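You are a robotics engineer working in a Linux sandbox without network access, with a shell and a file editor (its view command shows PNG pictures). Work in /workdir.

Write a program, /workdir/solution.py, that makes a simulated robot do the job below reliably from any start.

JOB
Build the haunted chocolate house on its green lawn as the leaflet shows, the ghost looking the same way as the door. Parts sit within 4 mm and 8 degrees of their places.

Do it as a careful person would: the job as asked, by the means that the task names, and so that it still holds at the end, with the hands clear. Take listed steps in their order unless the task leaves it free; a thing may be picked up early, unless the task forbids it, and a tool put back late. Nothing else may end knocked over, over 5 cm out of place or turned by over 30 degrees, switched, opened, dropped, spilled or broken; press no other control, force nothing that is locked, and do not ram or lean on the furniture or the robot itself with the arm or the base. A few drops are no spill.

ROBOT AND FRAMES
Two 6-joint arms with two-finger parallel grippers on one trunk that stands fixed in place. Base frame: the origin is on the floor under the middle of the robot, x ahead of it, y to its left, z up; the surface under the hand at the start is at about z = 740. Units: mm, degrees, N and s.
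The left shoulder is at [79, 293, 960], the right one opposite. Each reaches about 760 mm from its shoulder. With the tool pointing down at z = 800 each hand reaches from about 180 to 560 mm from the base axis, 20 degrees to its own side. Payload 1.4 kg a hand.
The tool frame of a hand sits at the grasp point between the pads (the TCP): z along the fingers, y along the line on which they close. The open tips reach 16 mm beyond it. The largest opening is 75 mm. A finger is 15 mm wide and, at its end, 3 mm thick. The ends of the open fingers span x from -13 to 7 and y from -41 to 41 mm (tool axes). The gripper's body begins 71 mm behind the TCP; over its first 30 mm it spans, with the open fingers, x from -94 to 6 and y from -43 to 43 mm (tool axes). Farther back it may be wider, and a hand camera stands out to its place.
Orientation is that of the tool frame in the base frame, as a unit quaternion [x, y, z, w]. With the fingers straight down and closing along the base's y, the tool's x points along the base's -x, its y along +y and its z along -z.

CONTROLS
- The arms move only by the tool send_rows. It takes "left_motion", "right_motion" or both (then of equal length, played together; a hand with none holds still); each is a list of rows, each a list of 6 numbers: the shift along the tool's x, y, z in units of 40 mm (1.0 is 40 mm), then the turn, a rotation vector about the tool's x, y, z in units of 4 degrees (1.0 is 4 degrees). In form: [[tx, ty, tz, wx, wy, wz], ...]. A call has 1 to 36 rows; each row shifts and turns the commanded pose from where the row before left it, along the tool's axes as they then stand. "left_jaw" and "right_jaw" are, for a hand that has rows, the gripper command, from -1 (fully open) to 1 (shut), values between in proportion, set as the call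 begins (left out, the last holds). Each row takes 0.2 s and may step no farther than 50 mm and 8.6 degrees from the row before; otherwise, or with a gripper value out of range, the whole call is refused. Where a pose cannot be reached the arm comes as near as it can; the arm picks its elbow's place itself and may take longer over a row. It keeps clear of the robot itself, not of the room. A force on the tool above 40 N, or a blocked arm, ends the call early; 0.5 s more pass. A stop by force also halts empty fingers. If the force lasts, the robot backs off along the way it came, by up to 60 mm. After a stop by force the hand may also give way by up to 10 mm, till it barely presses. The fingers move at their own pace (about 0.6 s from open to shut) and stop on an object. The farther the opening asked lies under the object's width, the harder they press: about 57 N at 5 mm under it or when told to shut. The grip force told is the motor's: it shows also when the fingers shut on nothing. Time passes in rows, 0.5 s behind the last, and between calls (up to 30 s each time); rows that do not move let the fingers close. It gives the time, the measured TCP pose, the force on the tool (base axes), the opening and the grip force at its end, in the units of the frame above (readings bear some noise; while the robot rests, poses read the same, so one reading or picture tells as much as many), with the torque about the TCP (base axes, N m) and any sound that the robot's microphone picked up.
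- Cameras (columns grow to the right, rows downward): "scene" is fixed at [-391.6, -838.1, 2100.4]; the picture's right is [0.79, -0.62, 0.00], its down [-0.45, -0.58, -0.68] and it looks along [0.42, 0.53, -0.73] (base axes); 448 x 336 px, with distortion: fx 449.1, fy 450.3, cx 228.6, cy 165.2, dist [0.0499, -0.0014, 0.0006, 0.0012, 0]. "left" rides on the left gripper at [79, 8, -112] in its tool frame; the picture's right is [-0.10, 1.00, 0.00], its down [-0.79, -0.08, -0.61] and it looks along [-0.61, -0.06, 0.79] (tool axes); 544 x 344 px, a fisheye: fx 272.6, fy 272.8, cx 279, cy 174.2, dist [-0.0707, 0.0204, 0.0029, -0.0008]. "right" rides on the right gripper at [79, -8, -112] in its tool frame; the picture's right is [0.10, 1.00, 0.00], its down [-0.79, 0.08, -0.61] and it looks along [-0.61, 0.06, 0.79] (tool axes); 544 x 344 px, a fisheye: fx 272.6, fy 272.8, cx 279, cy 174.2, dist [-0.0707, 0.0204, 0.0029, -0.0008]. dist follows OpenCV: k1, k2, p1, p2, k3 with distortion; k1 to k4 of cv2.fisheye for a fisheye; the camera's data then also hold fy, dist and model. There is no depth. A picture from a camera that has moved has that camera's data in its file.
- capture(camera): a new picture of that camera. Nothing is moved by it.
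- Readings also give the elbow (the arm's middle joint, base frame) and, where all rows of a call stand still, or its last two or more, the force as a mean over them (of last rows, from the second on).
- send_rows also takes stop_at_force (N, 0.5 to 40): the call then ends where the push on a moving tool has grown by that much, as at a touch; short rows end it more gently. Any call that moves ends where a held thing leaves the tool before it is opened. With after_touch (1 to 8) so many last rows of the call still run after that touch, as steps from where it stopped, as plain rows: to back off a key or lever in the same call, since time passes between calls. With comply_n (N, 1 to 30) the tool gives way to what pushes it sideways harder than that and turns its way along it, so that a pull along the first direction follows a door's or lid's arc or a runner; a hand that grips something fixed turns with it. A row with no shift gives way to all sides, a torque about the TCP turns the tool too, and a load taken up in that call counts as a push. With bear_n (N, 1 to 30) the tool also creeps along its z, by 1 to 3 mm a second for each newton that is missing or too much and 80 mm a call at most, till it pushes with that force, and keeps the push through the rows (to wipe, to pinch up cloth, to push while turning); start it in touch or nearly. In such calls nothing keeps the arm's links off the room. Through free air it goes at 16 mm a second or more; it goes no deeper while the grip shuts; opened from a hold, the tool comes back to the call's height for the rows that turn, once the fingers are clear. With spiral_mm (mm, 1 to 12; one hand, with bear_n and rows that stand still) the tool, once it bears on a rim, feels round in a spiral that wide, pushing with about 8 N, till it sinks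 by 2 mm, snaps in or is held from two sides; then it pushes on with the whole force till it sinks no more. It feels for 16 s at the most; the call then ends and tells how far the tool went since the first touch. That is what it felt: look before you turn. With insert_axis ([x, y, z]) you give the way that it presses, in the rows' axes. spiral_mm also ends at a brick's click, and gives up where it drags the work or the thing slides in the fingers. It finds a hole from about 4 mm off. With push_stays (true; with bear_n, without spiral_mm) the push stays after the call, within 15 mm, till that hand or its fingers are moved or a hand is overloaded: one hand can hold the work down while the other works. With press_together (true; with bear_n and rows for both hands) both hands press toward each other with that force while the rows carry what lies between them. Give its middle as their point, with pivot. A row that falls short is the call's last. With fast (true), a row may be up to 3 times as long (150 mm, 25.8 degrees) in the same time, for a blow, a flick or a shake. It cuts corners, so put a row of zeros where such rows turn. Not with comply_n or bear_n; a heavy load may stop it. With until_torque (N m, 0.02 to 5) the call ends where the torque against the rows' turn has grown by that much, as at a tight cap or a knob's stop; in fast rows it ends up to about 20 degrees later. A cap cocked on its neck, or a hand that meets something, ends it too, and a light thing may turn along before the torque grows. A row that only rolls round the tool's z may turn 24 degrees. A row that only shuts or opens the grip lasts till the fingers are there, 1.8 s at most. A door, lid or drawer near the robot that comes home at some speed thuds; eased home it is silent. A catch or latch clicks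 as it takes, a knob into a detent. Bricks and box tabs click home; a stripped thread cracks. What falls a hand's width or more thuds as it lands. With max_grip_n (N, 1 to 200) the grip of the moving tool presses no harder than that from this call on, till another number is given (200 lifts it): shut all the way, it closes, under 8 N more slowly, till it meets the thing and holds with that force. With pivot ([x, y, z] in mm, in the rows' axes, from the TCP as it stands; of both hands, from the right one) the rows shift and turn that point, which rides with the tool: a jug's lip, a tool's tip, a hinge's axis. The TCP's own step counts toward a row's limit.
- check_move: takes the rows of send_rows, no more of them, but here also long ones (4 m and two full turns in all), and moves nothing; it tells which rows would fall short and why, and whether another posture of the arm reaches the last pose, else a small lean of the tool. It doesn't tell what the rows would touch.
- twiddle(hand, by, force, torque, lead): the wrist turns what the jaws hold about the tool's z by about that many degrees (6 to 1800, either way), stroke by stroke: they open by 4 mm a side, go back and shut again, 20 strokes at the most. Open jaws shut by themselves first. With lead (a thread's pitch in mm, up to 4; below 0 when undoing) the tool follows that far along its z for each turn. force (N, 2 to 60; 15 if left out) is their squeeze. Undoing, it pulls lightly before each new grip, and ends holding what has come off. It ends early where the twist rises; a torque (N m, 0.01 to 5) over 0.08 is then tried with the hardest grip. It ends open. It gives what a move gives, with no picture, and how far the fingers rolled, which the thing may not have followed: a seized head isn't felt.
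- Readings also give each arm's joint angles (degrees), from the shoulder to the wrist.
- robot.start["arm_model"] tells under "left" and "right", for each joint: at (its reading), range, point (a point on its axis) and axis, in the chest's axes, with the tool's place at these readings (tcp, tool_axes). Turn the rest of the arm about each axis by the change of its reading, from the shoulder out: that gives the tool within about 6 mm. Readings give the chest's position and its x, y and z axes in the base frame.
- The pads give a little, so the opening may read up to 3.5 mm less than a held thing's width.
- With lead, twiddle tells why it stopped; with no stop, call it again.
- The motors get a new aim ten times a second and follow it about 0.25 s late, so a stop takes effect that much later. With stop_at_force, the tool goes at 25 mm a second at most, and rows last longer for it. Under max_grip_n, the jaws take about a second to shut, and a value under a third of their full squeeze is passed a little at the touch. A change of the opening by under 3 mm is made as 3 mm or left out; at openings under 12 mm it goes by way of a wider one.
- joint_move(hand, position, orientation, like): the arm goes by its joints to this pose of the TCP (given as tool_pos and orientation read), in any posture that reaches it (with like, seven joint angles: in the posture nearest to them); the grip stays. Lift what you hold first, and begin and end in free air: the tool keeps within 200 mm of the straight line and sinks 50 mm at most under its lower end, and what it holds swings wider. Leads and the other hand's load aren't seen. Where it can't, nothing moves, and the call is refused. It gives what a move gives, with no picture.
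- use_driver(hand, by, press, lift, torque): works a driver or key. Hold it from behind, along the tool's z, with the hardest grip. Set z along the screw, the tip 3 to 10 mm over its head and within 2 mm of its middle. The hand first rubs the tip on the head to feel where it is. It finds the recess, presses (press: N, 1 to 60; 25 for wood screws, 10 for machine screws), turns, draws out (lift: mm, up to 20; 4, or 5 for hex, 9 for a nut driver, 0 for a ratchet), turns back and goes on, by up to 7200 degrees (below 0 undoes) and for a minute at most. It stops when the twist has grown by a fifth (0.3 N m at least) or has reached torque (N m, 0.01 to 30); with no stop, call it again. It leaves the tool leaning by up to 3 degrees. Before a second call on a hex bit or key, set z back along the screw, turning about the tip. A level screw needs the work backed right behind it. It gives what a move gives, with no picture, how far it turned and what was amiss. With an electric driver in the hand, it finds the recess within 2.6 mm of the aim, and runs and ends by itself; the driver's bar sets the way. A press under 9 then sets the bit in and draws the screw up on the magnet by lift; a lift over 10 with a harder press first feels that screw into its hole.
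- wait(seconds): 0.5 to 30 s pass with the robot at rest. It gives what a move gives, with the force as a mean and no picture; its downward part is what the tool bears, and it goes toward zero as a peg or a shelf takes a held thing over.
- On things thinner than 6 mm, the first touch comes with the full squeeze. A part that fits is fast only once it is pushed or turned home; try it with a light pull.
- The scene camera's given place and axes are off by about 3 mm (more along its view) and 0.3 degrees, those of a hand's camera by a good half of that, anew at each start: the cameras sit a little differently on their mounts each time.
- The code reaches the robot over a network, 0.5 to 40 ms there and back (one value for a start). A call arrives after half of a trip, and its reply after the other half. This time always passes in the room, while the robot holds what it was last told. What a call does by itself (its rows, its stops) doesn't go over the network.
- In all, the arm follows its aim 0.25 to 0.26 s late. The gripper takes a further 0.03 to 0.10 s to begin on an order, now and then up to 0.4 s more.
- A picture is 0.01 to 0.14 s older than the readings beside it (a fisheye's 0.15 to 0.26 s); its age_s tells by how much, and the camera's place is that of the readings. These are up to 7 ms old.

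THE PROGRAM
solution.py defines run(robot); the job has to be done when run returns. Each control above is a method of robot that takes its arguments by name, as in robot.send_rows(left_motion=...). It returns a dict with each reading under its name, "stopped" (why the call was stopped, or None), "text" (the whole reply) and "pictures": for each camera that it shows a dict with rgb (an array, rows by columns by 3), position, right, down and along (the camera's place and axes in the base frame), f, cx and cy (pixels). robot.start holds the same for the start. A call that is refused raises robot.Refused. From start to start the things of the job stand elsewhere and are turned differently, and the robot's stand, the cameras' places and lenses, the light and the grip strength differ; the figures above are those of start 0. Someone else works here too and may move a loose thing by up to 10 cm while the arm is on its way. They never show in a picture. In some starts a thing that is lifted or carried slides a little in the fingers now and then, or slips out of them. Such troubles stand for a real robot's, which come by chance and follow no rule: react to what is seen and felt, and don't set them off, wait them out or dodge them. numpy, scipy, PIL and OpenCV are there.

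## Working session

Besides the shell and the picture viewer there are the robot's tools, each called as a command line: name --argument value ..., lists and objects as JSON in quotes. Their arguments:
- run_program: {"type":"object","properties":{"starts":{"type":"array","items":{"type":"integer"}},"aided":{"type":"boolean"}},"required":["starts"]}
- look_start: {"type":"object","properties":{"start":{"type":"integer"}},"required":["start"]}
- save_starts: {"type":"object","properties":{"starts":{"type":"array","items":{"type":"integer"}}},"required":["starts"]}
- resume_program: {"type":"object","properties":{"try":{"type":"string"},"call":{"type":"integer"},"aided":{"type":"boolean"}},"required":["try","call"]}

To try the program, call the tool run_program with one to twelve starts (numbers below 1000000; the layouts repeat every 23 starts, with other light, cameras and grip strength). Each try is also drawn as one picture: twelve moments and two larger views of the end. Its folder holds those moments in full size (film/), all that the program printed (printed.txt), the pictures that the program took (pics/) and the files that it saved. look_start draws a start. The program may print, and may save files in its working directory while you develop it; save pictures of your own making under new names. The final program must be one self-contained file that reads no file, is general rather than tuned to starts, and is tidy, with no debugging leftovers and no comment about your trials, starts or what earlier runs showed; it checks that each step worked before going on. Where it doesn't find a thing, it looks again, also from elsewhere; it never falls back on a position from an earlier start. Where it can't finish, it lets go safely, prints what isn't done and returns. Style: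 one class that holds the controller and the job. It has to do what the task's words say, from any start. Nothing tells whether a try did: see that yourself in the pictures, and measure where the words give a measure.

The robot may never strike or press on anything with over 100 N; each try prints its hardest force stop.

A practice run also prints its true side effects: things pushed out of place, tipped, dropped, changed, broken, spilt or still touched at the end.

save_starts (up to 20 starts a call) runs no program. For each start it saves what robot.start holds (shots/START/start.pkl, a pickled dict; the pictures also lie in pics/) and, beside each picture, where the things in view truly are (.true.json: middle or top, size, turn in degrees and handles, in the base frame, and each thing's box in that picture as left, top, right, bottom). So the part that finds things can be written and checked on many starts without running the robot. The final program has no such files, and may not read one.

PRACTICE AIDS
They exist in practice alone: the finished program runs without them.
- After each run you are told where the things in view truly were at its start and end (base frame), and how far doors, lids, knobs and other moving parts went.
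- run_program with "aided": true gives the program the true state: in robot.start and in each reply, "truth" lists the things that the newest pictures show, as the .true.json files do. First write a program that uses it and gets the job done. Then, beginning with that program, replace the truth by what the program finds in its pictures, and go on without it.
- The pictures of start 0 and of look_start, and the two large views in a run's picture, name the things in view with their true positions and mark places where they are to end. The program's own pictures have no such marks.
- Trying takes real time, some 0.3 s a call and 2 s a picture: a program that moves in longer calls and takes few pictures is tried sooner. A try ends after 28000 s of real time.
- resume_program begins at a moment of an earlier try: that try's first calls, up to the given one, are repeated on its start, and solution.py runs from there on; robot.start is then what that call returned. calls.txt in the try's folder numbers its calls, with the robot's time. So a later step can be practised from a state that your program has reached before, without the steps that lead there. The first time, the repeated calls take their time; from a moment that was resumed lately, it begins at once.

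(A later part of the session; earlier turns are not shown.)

```bash
cd /workdir; export OMP_NUM_THREADS=1 OPENBLAS_NUM_THREADS=1; python ii.py 027_start44 296 397 towe | cut -c1-150 | head -30; cat > a.py <<'E'
import cv2,numpy as np,sys
ims=[cv2.resize(cv2.imread('runs/027_start44/ov%03d.jpg'%n),None,fx=.62,fy=.62,interpolation=cv2.INTER_AREA) for n in (437,438,453,454)]
cv2.imwrite('/tmp/m.png',np.vstack([np.hstack(ims[:2]),np.hstack(ims[2:])]))
import pickle
log=pickle.load(open('runs/027_start44/calls.pkl','rb'))
for c in log:
    if c[1]=='capture' and 425<c[0]<470 and c[2]['camera']=='left': print(c[0],[(t['name'][-5:],t['centre'],t['tilt']) for t in c[3]['truth'] if 'tower' in t['name'] or 'lawn' in t['name']])
E
python a.py
```

```text
296 r9 F[1 1 0] | r L65   inspected roof:97/120  PLACED roof [-0.3 -2.8 -0.3 0 0 -0.8] True  TAKE tower right lean -72 [0 0 100.] w 40 gap 64
299 r19 F[0 0 0] | r L 88/34
302 r5 F[-1 -1 0] | r L 100/53
305 r8 F[0 0 0] | r L 96/77
308 r1 F[0 -1 0]
309 r11 F[1 0 -2]
310 r20 F[-2 -2 -1]
311 l19 F[-2 0 0]  watch from 280 side 0.81 up 0.38 6.1s | l L91 91/43 | r L 55/58  INSERT tower
315 r12 F[0 -1 -1] | l L87 78/32 (0.3 -1.4 14.9 -6.1 -3.4 -0.3) | r L 78/55 (0.4 -1.4 15.1 -6.1 -3.3 -0.4)
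319 r13 F[-2 -1 0] | l L88 91/22 (-1.7 -1.7 6.7 -5.7 -3.4 0.2) | r L 82/51 (-1.7 -1.7 6.8 -5.7 -3.4 0.1)
323 r13 F[-1 -1 2] | l L86 96/24 (-2 -1.1 3.5 0.3 0.1 -0.3) | r L100 37/57 (-2 -1.1 3.5 0.3 0.1 -0.3)
327 r10 F[-1 0 1] | l L82 82/22 (-2.3 -0.2 2.5 1.9 1.6 0.4) | r L 75/51 (-0.9 -0.1 3.8 2.1 0.9 0.3)
331 r10 F[1 0 2] | l L86 39/23 (4.5 -8.1 3.2 -2.2 -0.8 0.2) | r L 53/57 (4.7 -8.3 3.4 -2.4 -1 0.2)
335 r10 F[2 2 2] | l L82 85/20 (-2.9 -0.6 0.6 2.8 2 0.4) | r L0 72/58 (-2.1 -0.7 3.1 2.8 1.5 0.4)
339 r3 F[-3 -2 1]
340 r6 F[0 -1 -1] | l L81 72/36 (-0.5 -0.8 14.4 3.1 1.4 0.5) | r L 75/61 (-0.5 -0.7 14.4 3.2 1.4 0.4)
344 r6 F[-2 -1 -1] | l L86 73/37 (-1 1.9 20.5 5.9 3.4 0 ) | r L 58/55 (-1.1 1.9 20.5 6 3.4 0 )
348 r2 F[2 1 -2] | l L80 82/39 (-1.5 1.9 16.5 6.5 4.1 0.1) | r L0 62/58 (-3.3 1.9 15.4 6.6 3.7 0 )
352 r2 F[2 2 -1] | l L88 60/30 (-1.1 3.8 12.4 6.8 3.7 0 ) | r L100 67/55 (-1.2 3.8 12.3 6.8 3.7 0 )
356 r2 F[2 1 -1] | l L87 79/38 (-1 2.3 17.3 6.2 3.7 0 ) | r L 59/56 (-1.6 2.3 16.8 6.2 3.5 -0.1)
360 r13 F[2 1 -2] | l L88 70/27 (-1.5 1.5 12.2 6.5 3.8 0 ) | r L100 61/57 (-1.4 1.5 12.2 6.5 3.8 -0.1)
364 r1 F[-1 -1 -1]
365 r5 F[1 2 -2] | l L87 81/37 (0.3 1.1 19.9 6.2 3.6 0 ) | r L 62/56 (-0.1 1.1 19.2 6.3 3.7 1 )
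369 r3 F[0 0 -1] | l L89 84/37 (-0.7 2.2 18 6.2 3.7 -0.3) | r L 57/56 (-1.5 2.2 17.5 6.3 3.8 -0.2)
373 r13 F[1 0 -1] | l L86 72/25 (-1.7 1.5 10.5 6.1 3.9 -0.3) | r L100 61/51 (-1.9 1.5 10.5 6.2 3.9 -0.3)
377 r13 F[0 1 0] | l L83 77/26 (-2.3 0.7 7.3 2.1 1.9 -0.4) | r L 91/58 (-2.4 0.7 7.1 2.1 1.8 -0.4)
381 r10 F[-2 -3 6] | l L85 79/28 (-0.3 -2.4 11.4 -1.4 -0.6 -1.3) | r L 72/58 (-0.4 -2.3 11.3 -1.4 -0.6 -1.3)
385 r3 F[-2 -2 0]
386 r5 F[0 0 0] | l L86 92/36 (0.9 -5 19.2 -1.3 -0.5 -1.3) | r L 75/56 (0.6 -5.1 18.8 -1.4 -0.6 -1.3)
390 r9 F[0 -1 0] | l L86 82/38 (-0.4 0.3 20.9 5.9 3.5 -0.2) | r L 80/59 (-0.8 0.5 20.7 6 3.6 -0.2)
429 [(' lawn', [512.0, 172.0, 748.0], 0), ('tower', [592.0, 210.0, 825.0], 7)]
433 [(' lawn', [512.0, 172.0, 748.0], 0), ('tower', [593.0, 211.0, 824.0], 7)]
437 [(' lawn', [512.0, 172.0, 748.0], 0), ('tower', [594.0, 211.0, 817.0], 7)]
441 [(' lawn', [512.0, 172.0, 748.0], 0), ('tower', [593.0, 210.0, 816.0], 2)]
445 [(' lawn', [512.0, 172.0, 748.0], 0), ('tower', [592.0, 210.0, 816.0], 2)]
449 [(' lawn', [512.0, 172.0, 748.0], 0), ('tower', [593.0, 210.0, 816.0], 2)]
453 [(' lawn', [512.0, 172.0, 748.0], 0), ('tower', [594.0, 210.0, 818.0], 3)]
459 [(' lawn', [512.0, 172.0, 748.0], 0), ('tower', [590.0, 148.0, 776.0], 90)]
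467 [(' lawn', [512.0, 172.0, 748.0], 0), ('tower', [590.0, 148.0, 776.0], 90)]
```

View /tmp/m.png

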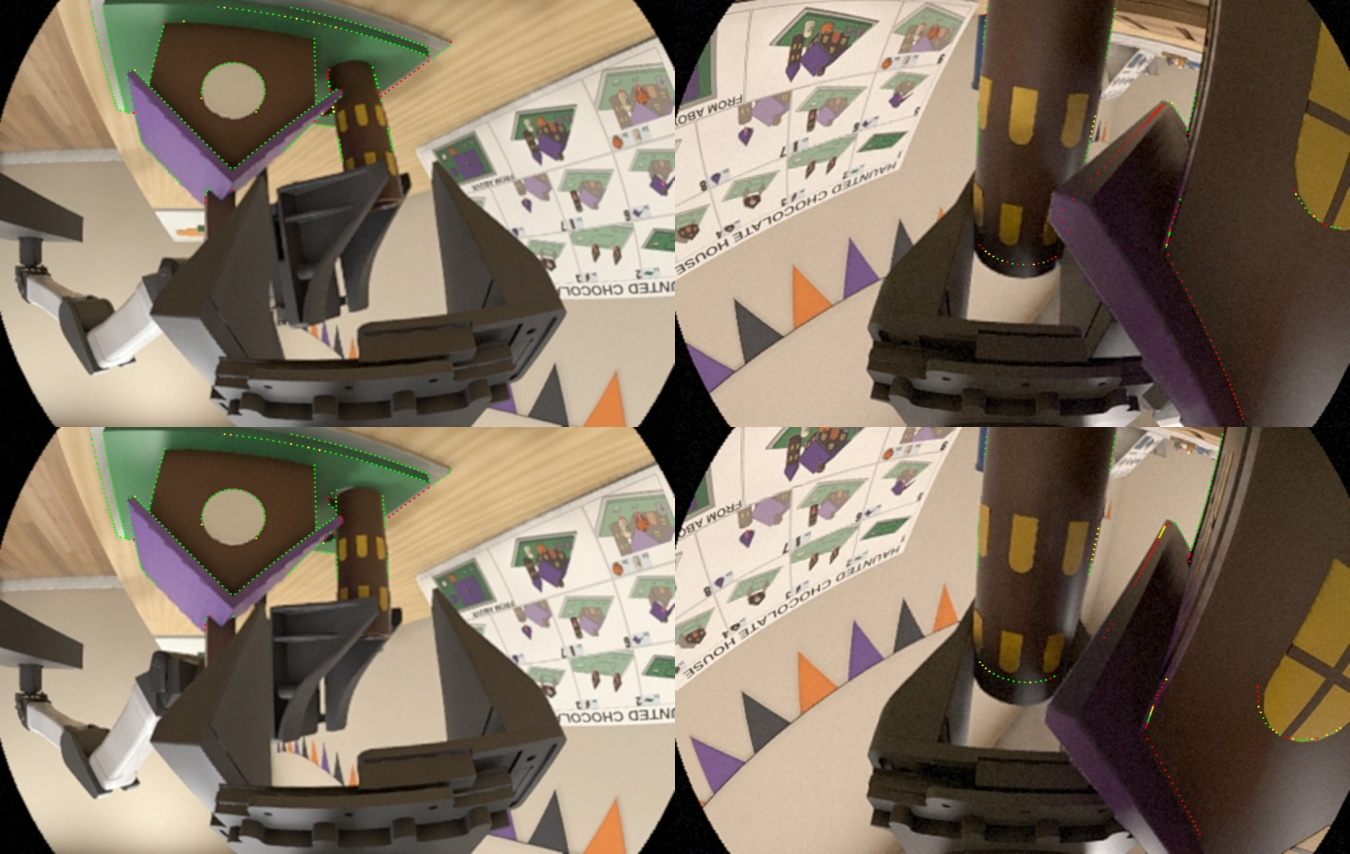

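```bash
cd /workdir; export OMP_NUM_THREADS=1 OPENBLAS_NUM_THREADS=1; cat > is.py <<'E'
# insertion length (calls) by kind and lean
import sys,re,glob,collections,numpy as np
D=collections.defaultdict(list)
for run in sorted(r for p in sys.argv[1:] for r in glob.glob('runs/'+p+'*')):
    take=start=None
    for l in open(run+'/log.txt'):
        m=re.match(r'\[(\d+) \S+ TAKE (.*?) (left|right) lean (\S+) .* w (\S+)',l)
        if m: take=(m[2],int(float(m[4])),float(m[5]));start=None
        m=re.match(r'\[(\d+) \S+ INSERT',l)
        if m and start is None: start=int(m[1])
        m=re.match(r'\[(\d+) \S+ PLACED',l)
        if m and start: D[take[0][-5:]+'%d'%take[2]].append((take[1],int(m[1])-start,run[5:8]+'/'+run[14:]));start=None
for k,v in sorted(D.items()):
    B=collections.defaultdict(list)
    for lean,n,r in v: B[lean].append(n)
    print(k,len(v),' '.join('%d:%s'%(l,','.join(map(str,sorted(B[l]))) if len(B[l])<4 else '%d×%d^%d'%(len(B[l]),np.median(B[l]),max(B[l]))) for l in sorted(B)))
    print('      long',[(r,l,n) for l,n,r in v if n>75])
E
python is.py 021 024 027
```

```text
 wall8 72 -32:418 -24:17,21,33 -16:14×25^55 -8:14×21^59 0:37×21^84 8:17,29 24:60
      long [('021/17', -32, 418), ('024/32', 0, 84)]
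gable8 70 -56:21,33,33 -40:5×25^92 -32:50 -24:46,50,117 -16:39×21^96 -8:5×21^25 0:9×21^21 8:21,38 16:42 32:54 56:121
      long [('021/14', -16, 96), ('021/16', -24, 117), ('021/17', 56, 121), ('027/41', -40, 92)]
ghost31 19 -40:33 -32:41 -24:33,44,122 -8:25 0:6×30^41 8:25,29,42 16:25,29 24:29,33
      long [('021/21', -24, 122)]
mpkin39 21 -48:37,163 -32:29 0:33,33 8:9×24^40 16:5×33^33 24:21,31
      long [('021/21', -48, 163)]
spire46 25 -48:17,41 -40:29 -32:4×21^37 -24:7×25^44 -16:21,21 -8:17,25 0:4×19^25 8:21,21 16:29
      long []
stone30 35 -56:6×23^25 -48:108 -40:25,63 -8:41 0:8×63^385 8:49,84 16:4×43^69 24:11×32^169
      long [('021/22', 0, 131), ('024/25', 0, 207), ('024/33', 24, 169), ('024/33', 8, 84), ('027/35', 0, 385), ('027/36', -48, 108), ('027/45', 0, 78)]
stone8 11 -24:34 -16:55 8:4×24^157 16:25,76 24:25,37 48:21
      long [('024/23', 8, 157), ('027/46', 16, 76)]
tower40 25 -48:25 -32:37,38 -24:6×33^84 -16:14×38^137 0:17,33
      long [('024/27', -16, 137), ('027/37', -24, 84)]
```

```bash
cd /workdir; export OMP_NUM_THREADS=1 OPENBLAS_NUM_THREADS=1; grep -E 'TAKE tomb|PLACED tomb|did not go' runs/027_start35/log.txt | cut -c1-100;  python ii.py 027_start35 372 500 tomb | cut -c1-170 | sed -E 's/\| r L[0-9]* [^(]*\([^)]*\) \| l/| l/'
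```

```text
[339 473.1] TAKE tombstone left lean 24 [ 0.  0. 36.] w 30 gap 54.0    cost 7.9
[417 571.5] PLACED tombstone [-0.3 -0.   0.8  0.6 -0.3  0. ] True
[417 571.5] TAKE tombstone left lean 0 [ 0.  0. 36.] w 30 gap 54.0    cost 7.4
Trouble: the tombstone did not go in
Trouble: the tombstone did not go in
Trouble: the tombstone did not go in
Trouble: the tombstone did not go in
[818 981.3] PLACED tombstone [ 0.2 -0.3  0.1  0.   0.2 -0.1] True
 | l L79 69/16 (0.3 -3.1 8 -1.7 -0.2 0.7)
373 l10 F[-1 3 12] | l L77 83/12 (0.7 -7.2 7.8 -2.5 -0.3 0.6)
377 l3 F[-1 0 2]
378 l6 F[1 0 -1] | l L79 92/12 (-0.7 -8.9 16.8 -2.6 -0.1 0.5)
382 l8 F[0 1 -1] | l L85 100/12 (1.2 -1.4 18 0.6 -10.4 0 )
386 l2 F[0 0 0] | l L88 100/12 (3 1.3 16.2 -0.1 -11.3 0.2)
390 l2 F[0 0 0] | l L87 100/12 (2.8 0.9 16.8 0.4 -11.3 -0.1)
394 l2 F[0 0 0] | l L87 100/12 (2 0.7 16.6 0.5 -10.9 0 )
398 l13 F[1 0 0] | l L85 100/13 (1.8 0.3 8.2 0.3 -10.6 -0.1)
402 l13 F[0 0 0] | l L80 100/13 (0 -0.3 -1.3 -0.5 -0.9 0.3)
406 l1 F[1 1 0]
407 l1 F[0 0 0]
408 l7 F[0 0 -1] | r L100 100/2
411 r25 F[0 0 0]
412 l17 F[0 0 0] | l L96 100/10
415 l12 F[0 0 0] | l L84 96/24  inspected tomb:96/24  PLACED tombstone [-0.3 0 0.8 0.6 -0.3 0 ] True  TAKE tombstone left lean 0 [0 0 36.] w 30 gap 54
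418 l9 F[1 0 -1] | l L93 92/13,90/31
421 l6 F[0 0 1] | l L97 100/13,95/38
424 l6 F[0 0 0] | l L98 87/15,77/47
427 l1 F[0 0 0]
428 l10 F[0 0 -1]
429 l19 F[0 1 -1]
430 r23 F[1 0 0]  watch from 349 side 0.15 up 0.38 5.5s | r L96 82/17 | l L85 80/15,88/16  INSERT tombstone
434 l8 F[0 0 0] | l L87 50/6,100/16 (-0.1 -0.1 16.4 0.4 10.4 -0.2)
438 l2 F[-1 1 0] | l L90 57/7,92/13 (-2 -0.6 17 0.2 11.1 0 )
442 l13 F[0 0 0] | l L99 0/5,94/18 (-2.8 -1.1 11.7 0.1 11.4 0.3)
446 l1 F[1 0 0]
447 l4 F[1 -2 0] | l L82 0/7,86/14 (-3.4 1.6 12.5 -0.1 10.9 0.3)
451 l3 F[0 -1 -1] | l L94 78/9,100/15 (-1.9 1.7 18.5 0 11.3 0.2)
455 l2 F[1 1 0] | l L83 88/8,80/15 (-3.9 0.8 15 -0.3 11.5 0.3)
459 l2 F[0 0 0] | l L90 62/8,80/15 (-1.6 0 16.9 0.1 10.9 -0.2)
463 l13 F[1 0 3] | l L98 50/4,92/24 (-1.3 -2.4 11.6 -0.9 10.3 -0.3)
467 l1 F[-1 0 0]
468 l5 F[0 0 -1] | l L92 71/7,83/18 (0.5 -3.1 21.5 -0.4 10.5 -0.4)
472 l3 F[0 0 0] | l L91 67/6,81/16 (-0.6 -1.3 18.6 0.4 10.7 -0.3)
476 l2 F[0 -1 0] | l L89 60/10,94/16 (-1.7 2.7 15.5 0.2 11.2 0.2)
480 l2 F[1 0 -1] | l L72 62/8,88/16 (-3.9 2.2 14.5 0 11.4 -0.2)
484 l2 F[0 0 0] | l L95 67/9,100/16 (-1.3 2 16.9 -0.2 11.2 -0.2)
488 l13 F[0 0 0] | l L98 0/6,95/19 (-3.5 -1.9 13.6 -0.4 11.4 0.2)
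492 l1 F[1 0 0]
493 l5 F[0 -1 -1] | l L88 75/8,81/16 (-3.7 0.9 16.7 0.1 11.3 0.2)
497 l13 F[1 0 -1] | l L99 0/6,94/16 (-3 -1 12.6 -0.1 11.2 0.1)
```

```bash
cd /workdir; export OMP_NUM_THREADS=1 OPENBLAS_NUM_THREADS=1; cat > dp.py <<'E'
# dips: estimate before and after, with the true foot offset (across, z) after
import sys,re,glob,pickle,numpy as np
kind=sys.argv[1]
for run in sys.argv[2:]:
    log={c[0]:c for c in pickle.load(open(f'runs/{run}/calls.pkl','rb'))};L=open(f'runs/{run}/log.txt').read().split('\n')
    ev=[];on=False
    for l in L:
        m=re.match(r'\[(\d+) ',l)
        if m: n=int(m[1])
        if 'INSERT' in l: on=kind in l;ev+=[('I',n,tk,w)]*on
        if 'TAKE' in l: on=False;tk=re.sub(r'.*(lean \S+).*(w \S+).*',r'\1 \2',l)
        if 'watch from' in l or 'NO WATCH' in l: w=l[l.find(']')+1:40]
        if on:
            p=re.search(r'play . (\d+) .*F \[(.*?)\]',l)
            if p: ev.append(('P',n,int(p[1]),float(p[2].split(',')[2])))
            p=re.search(r'to seat \[(.*?)\]',l)
            if p:
                e=('L',n,np.array(p[1].split(),float))
                if ev[-1][0]=='L': ev[-1]=e
                else: ev.append(e)
    def true(n):
        T=log[n][3]['truth']+log[n-1][3].get('truth',[]);la=[t for t in T if 'lawn' in t['name']];ts=sorted([t for t in T if kind in t['name']],key=lambda t:-t['centre'][2])
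        if not la or not ts: return ''
        a=np.radians(la[0]['yaw']);d=np.array(ts[0]['centre'])-la[0]['centre']
        return '%.1f,%.1f z%d t%d y%d'%(d[0]*np.cos(a)+d[1]*np.sin(a),-d[0]*np.sin(a)+d[1]*np.cos(a),ts[0]['centre'][2],ts[0]['tilt'],(ts[0]['yaw']-la[0]['yaw']+90)%180-90)
    for i,e in enumerate(ev):
        if e[0]=='I': print(run,*e[1:])
        if e[0]=='P' and e[2]==13 and abs(ev[i-1][2][4])>3 and i+1<len(ev) and ev[i+1][0]=='L' and abs(ev[i+1][2][4])>4:
            print('  ',e[1],ev[i-1][2][:4],true(ev[i-1][1]),'->',ev[i+1][2][:4],true(ev[i+1][1]),'F%.0f'%e[3])
E
python dp.py tomb 027_start35 027_start36 027_start45 | sed -E 's/ +/ /g; s/\[ /[/g' | head -50
```

```text
027_start35 356 lean 24 w 30 watch from 439 side 0.84 u
 365 [-3.1 -0.4 15.9 -0.1] -54.2,-59.0 z785 t11 y0 -> [-2.5 -2.2 10.3 -0.3] -55.3,-58.2 z780 t11 y0 F0
 398 [2. 0.7 16.6 0.5] -50.0,-60.5 z787 t11 y0 -> [1.8 0.3 8.2 0.3] -50.0,-60.5 z779 t11 y0 F0
027_start35 433 lean 0 w 30 watch from 349 side 0.15 u
 442 [-2. -0.6 17. 0.2] -97.6,-58.3 z785 t12 y0 -> [-2.8 -1.1 11.7 0.1] -97.4,-60.3 z776 t12 y1 F-0
 463 [-1.6 -0. 16.9 0.1] -98.5,-59.4 z785 t12 y0 -> [-1.3 -2.4 11.6 -0.9] -98.7,-57.5 z780 t12 y0 F3
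 488 [-1.3 2. 16.9 -0.2] -98.2,-61.4 z785 t12 y0 -> [-3.5 -1.9 13.6 -0.4] -96.4,-60.2 z778 t12 y1 F-0
 497 [-3.7 0.9 16.7 0.1] -96.4,-60.2 z784 t12 y1 -> [-3. -1. 12.6 -0.1] -97.3,-61.3 z777 t12 y0 F-1
 514 [-2.5 1.6 16.3 -0.2] -97.3,-61.3 z784 t12 y1 -> [-1.4 -0.7 11.5 -0.1] -98.4,-60.4 z776 t12 y0 F-0
027_start35 529 lean 0 w 30 watch from 349 side 0.14 u
 542 [-2. -0.1 16. -0.2] -97.5,-59.3 z784 t12 y0 -> [-1.9 -1.1 11.4 -1.8] -97.5,-59.3 z780 t12 y0 F5
 559 [-3. 0. 16.5 -0.1] -96.5,-59.2 z785 t12 y1 -> [-3.4 -2.1 12.9 -0.4] -96.4,-60.2 z777 t12 y1 F0
 576 [-1.3 2. 16.9 0.6] -98.2,-61.4 z785 t12 y0 -> [-1.1 -0.6 13.6 -0.4] -98.2,-61.4 z778 t12 y0 F-0
 589 [-2.7 1.4 17.8 0.1] -97.3,-61.3 z785 t12 y0 -> [-2.4 -1.2 12.9 -0.2] -97.3,-61.3 z777 t12 y0 F0
 598 [-2.1 1.1 16.3 0.1] -97.3,-61.3 z784 t12 y0 -> [-1.6 -0.5 13.1 -0.5] -98.2,-61.4 z778 t12 y0 F-0
027_start35 613 lean 0 w 30 watch from 350 side 0.14 u
 622 [-3.4 -0.8 15.3 -0.3] -96.5,-59.2 z783 t12 y1 -> [-2.7 -0.8 12.2 -0.1] -97.4,-60.3 z777 t13 y1 F0
 631 [-3.7 0.8 16.1 -0.1] -96.4,-60.2 z784 t13 y1 -> [-3.9 -2.9 14.4 -1. ] -96.5,-59.2 z780 t13 y0 F5
 648 [-2.5 1.5 16.1 0.1] -97.3,-61.3 z784 t12 y1 -> [-3.3 -1.2 12.4 -0.8] -96.3,-61.2 z776 t12 y1 F-0
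 665 [-2.2 1.9 16. 0.2] -97.1,-62.3 z783 t12 y1 -> [-2.7 -1.3 10.5 0.5] -97.4,-60.3 z775 t12 y1 F2
 686 [-1.1 2. 15.4 -0.1] -98.2,-61.4 z783 t12 y1 -> [-2.7 -0. 13.5 -0.9] -97.3,-61.3 z779 t12 y1 F5
027_start35 701 lean 0 w 30 watch from 350 side 0.13 u
 710 [-1.3 -0.2 16.5 -0.2] -98.4,-60.4 z784 t12 y1 -> [-3.2 -4.1 14.8 -0.9] -96.6,-58.2 z780 t12 y1 F4
 727 [-2.4 0.8 16.6 0.1] -97.4,-60.3 z784 t13 y1 -> [-2.6 -0.7 12.5 -0.1] -97.3,-61.3 z777 t13 y1 F1
 736 [-2.3 1.3 15.8 -0. ] -97.3,-61.3 z783 t13 y1 -> [-3.4 -0.7 12.4 -0.3] -96.3,-61.2 z777 t13 y1 F-1
 749 [-1.5 1.9 17.9 0.5] -98.2,-61.4 z785 t12 y1 -> [-2.9 0.8 15. 0. ] -97.1,-62.3 z780 t12 y1 F5
 766 [-2.1 1.2 17.3 0.3] -97.3,-61.3 z785 t12 y1 -> [-3. -0.8 12.5 0.9] -97.4,-60.3 z777 t12 y1 F-0
027_start35 781 lean 0 w 30 watch from 351 side 0.13 u
 790 [-2. 0.8 15.4 0.3] -98.2,-61.4 z782 t12 y1 -> [-3. -0.4 8.9 1.2] -97.4,-60.3 z775 t13 y0 F-0
027_start36 368 lean -48 w 30 watch from 441 side 0.81 u
 377 [-1.5 0.8 16.9 0.7] -51.5,-60.7 z785 t11 y0 -> [-3.5 1.4 11. -0.1] -53.4,-59.6 z779 t11 y0 F2
 394 [-2.7 -0.5 17.1 0. ] -52.6,-61.7 z785 t11 y0 -> [-3.7 0. 10.6 -0.1] -53.5,-60.6 z778 t11 y0 F-0
 411 [-2.5 -0.2 17.4 0.4] -52.6,-61.7 z786 t11 y-1 -> [-2.1 -0.7 11.9 0.1] -51.6,-61.7 z780 t11 y-1 F2
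 432 [-2.5 -1. 15.4 0.2] -52.6,-61.7 z784 t11 y0 -> [-3. 1. 10.6 -0. ] -52.4,-59.7 z779 t11 y-1 F-1
 457 [-2.7 -1.2 16.3 0.2] -52.6,-61.7 z785 t12 y-1 -> [-1.6 2.4 8.7 0.2] -51.2,-57.8 z777 t11 y-1 F-0
027_start45 334 lean 24 w 30 watch from 352 side 0.49 u
 351 [2.3 0.2 16.2 -0.1] -50.9,-59.2 z789 t11 y0 -> [3.8 -0.7 9.6 -0. ] -52.1,-57.6 z783 t12 y-1 F-0
027_start45 391 lean 0 w 30 watch from 349 side 0.57 u
 400 [2.3 0.5 16.3 0.5] -93.9,-59.6 z784 t11 y0 -> [1.6 2.1 12.4 -0.1] -93.5,-61.8 z780 t12 y-1 F4
 417 [2.5 -1. 17.3 -0.3] -93.9,-59.6 z785 t12 y-1 -> [3.4 -2.1 12.7 0.2] -95.1,-58.0 z780 t12 y-1 F4
 446 [3. 1.1 17. 0.3] -94.9,-61.6 z784 t12 y-1 -> [1.9 0.7 9. -0.1] -93.3,-60.4 z777 t12 y-1 F-0
```

```bash
cd /workdir; export OMP_NUM_THREADS=1 OPENBLAS_NUM_THREADS=1; cat > zo.py <<'E'
# zoom on the held thing: zo.py HALF RUN:n,n  (overlay of last fit)
from lk import *
Dev.say=lambda *a:None
half=int(sys.argv[1]);ims=[]
for spec in sys.argv[2:]:
  run,ns=spec.split(':')
  for n in map(int,ns.split(',')):
    b,arm=load(run,n);b.resting=True;th=b.holder().held;seat=lambda:as_step(between(b.place(b.aim[0])@b.aim[1],b.place(th)))
    s0=seat();view=Builder.look(b,arm,trusting=arm is not b.watcher and bool(os.environ.get('TR')));print(n,s0,seat(),th.support,th.shown)
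    c=to_pixels(view.lens,apply(between(b.place(arm.camera),b.place(th)),th.shape.middle*[1,1,.6]))[0].astype(int);k=round(220/half)
    view.fits=[f for f in view.fits if th.number in f[0].owner][-1:]+[f for f in view.fits if b.lawn.number in f[0].owner][-1:]
    im=np.pad(draw(view,k),((half*k,half*k),(half*k,half*k),(0,0)))[c[1]*k:(c[1]+2*half)*k,c[0]*k:(c[0]+2*half)*k];ims.append(cv2.resize(im,(440,440)))
c=min(len(ims),3);ims+=[ims[0]*0]*(-len(ims)%c)
cv2.imwrite('/tmp/m.png',np.vstack([np.hstack(ims[k:k+c]) for k in range(0,len(ims),c)]))
E
python zo.py 55 027_start35:441,444,445,496,499,500
```

```text
441 [-2.2 -0.  16.9  0.  11.2  0. ] [-2.  -0.6 17.   0.2 11.1  0. ] 0.9230769230769231 13
444 [-3.   0.7  7.9 -0.  11.4  0.1] [-2.9  0.6  7.9 -0.  11.4  0. ] 0.0 0
445 [-2.9  0.6  7.9 -0.  11.4  0. ] [-2.8 -1.1 11.7  0.1 11.4  0.3] 0.9444444444444444 18
496 [-3.5 -0.2 17.8 -0.3 11.4  0.3] [-3.7  0.9 16.7  0.1 11.3  0.2] 0.8125 16
499 [-3.2  1.5  9.3 -0.2 11.3  0.2] [-3.   1.2  9.3 -0.2 11.3  0.1] 0.0 0
500 [-3.   1.2  9.3 -0.2 11.3  0.1] [-3.  -1.  12.6 -0.1 11.2  0.1] 0.9375 16
```

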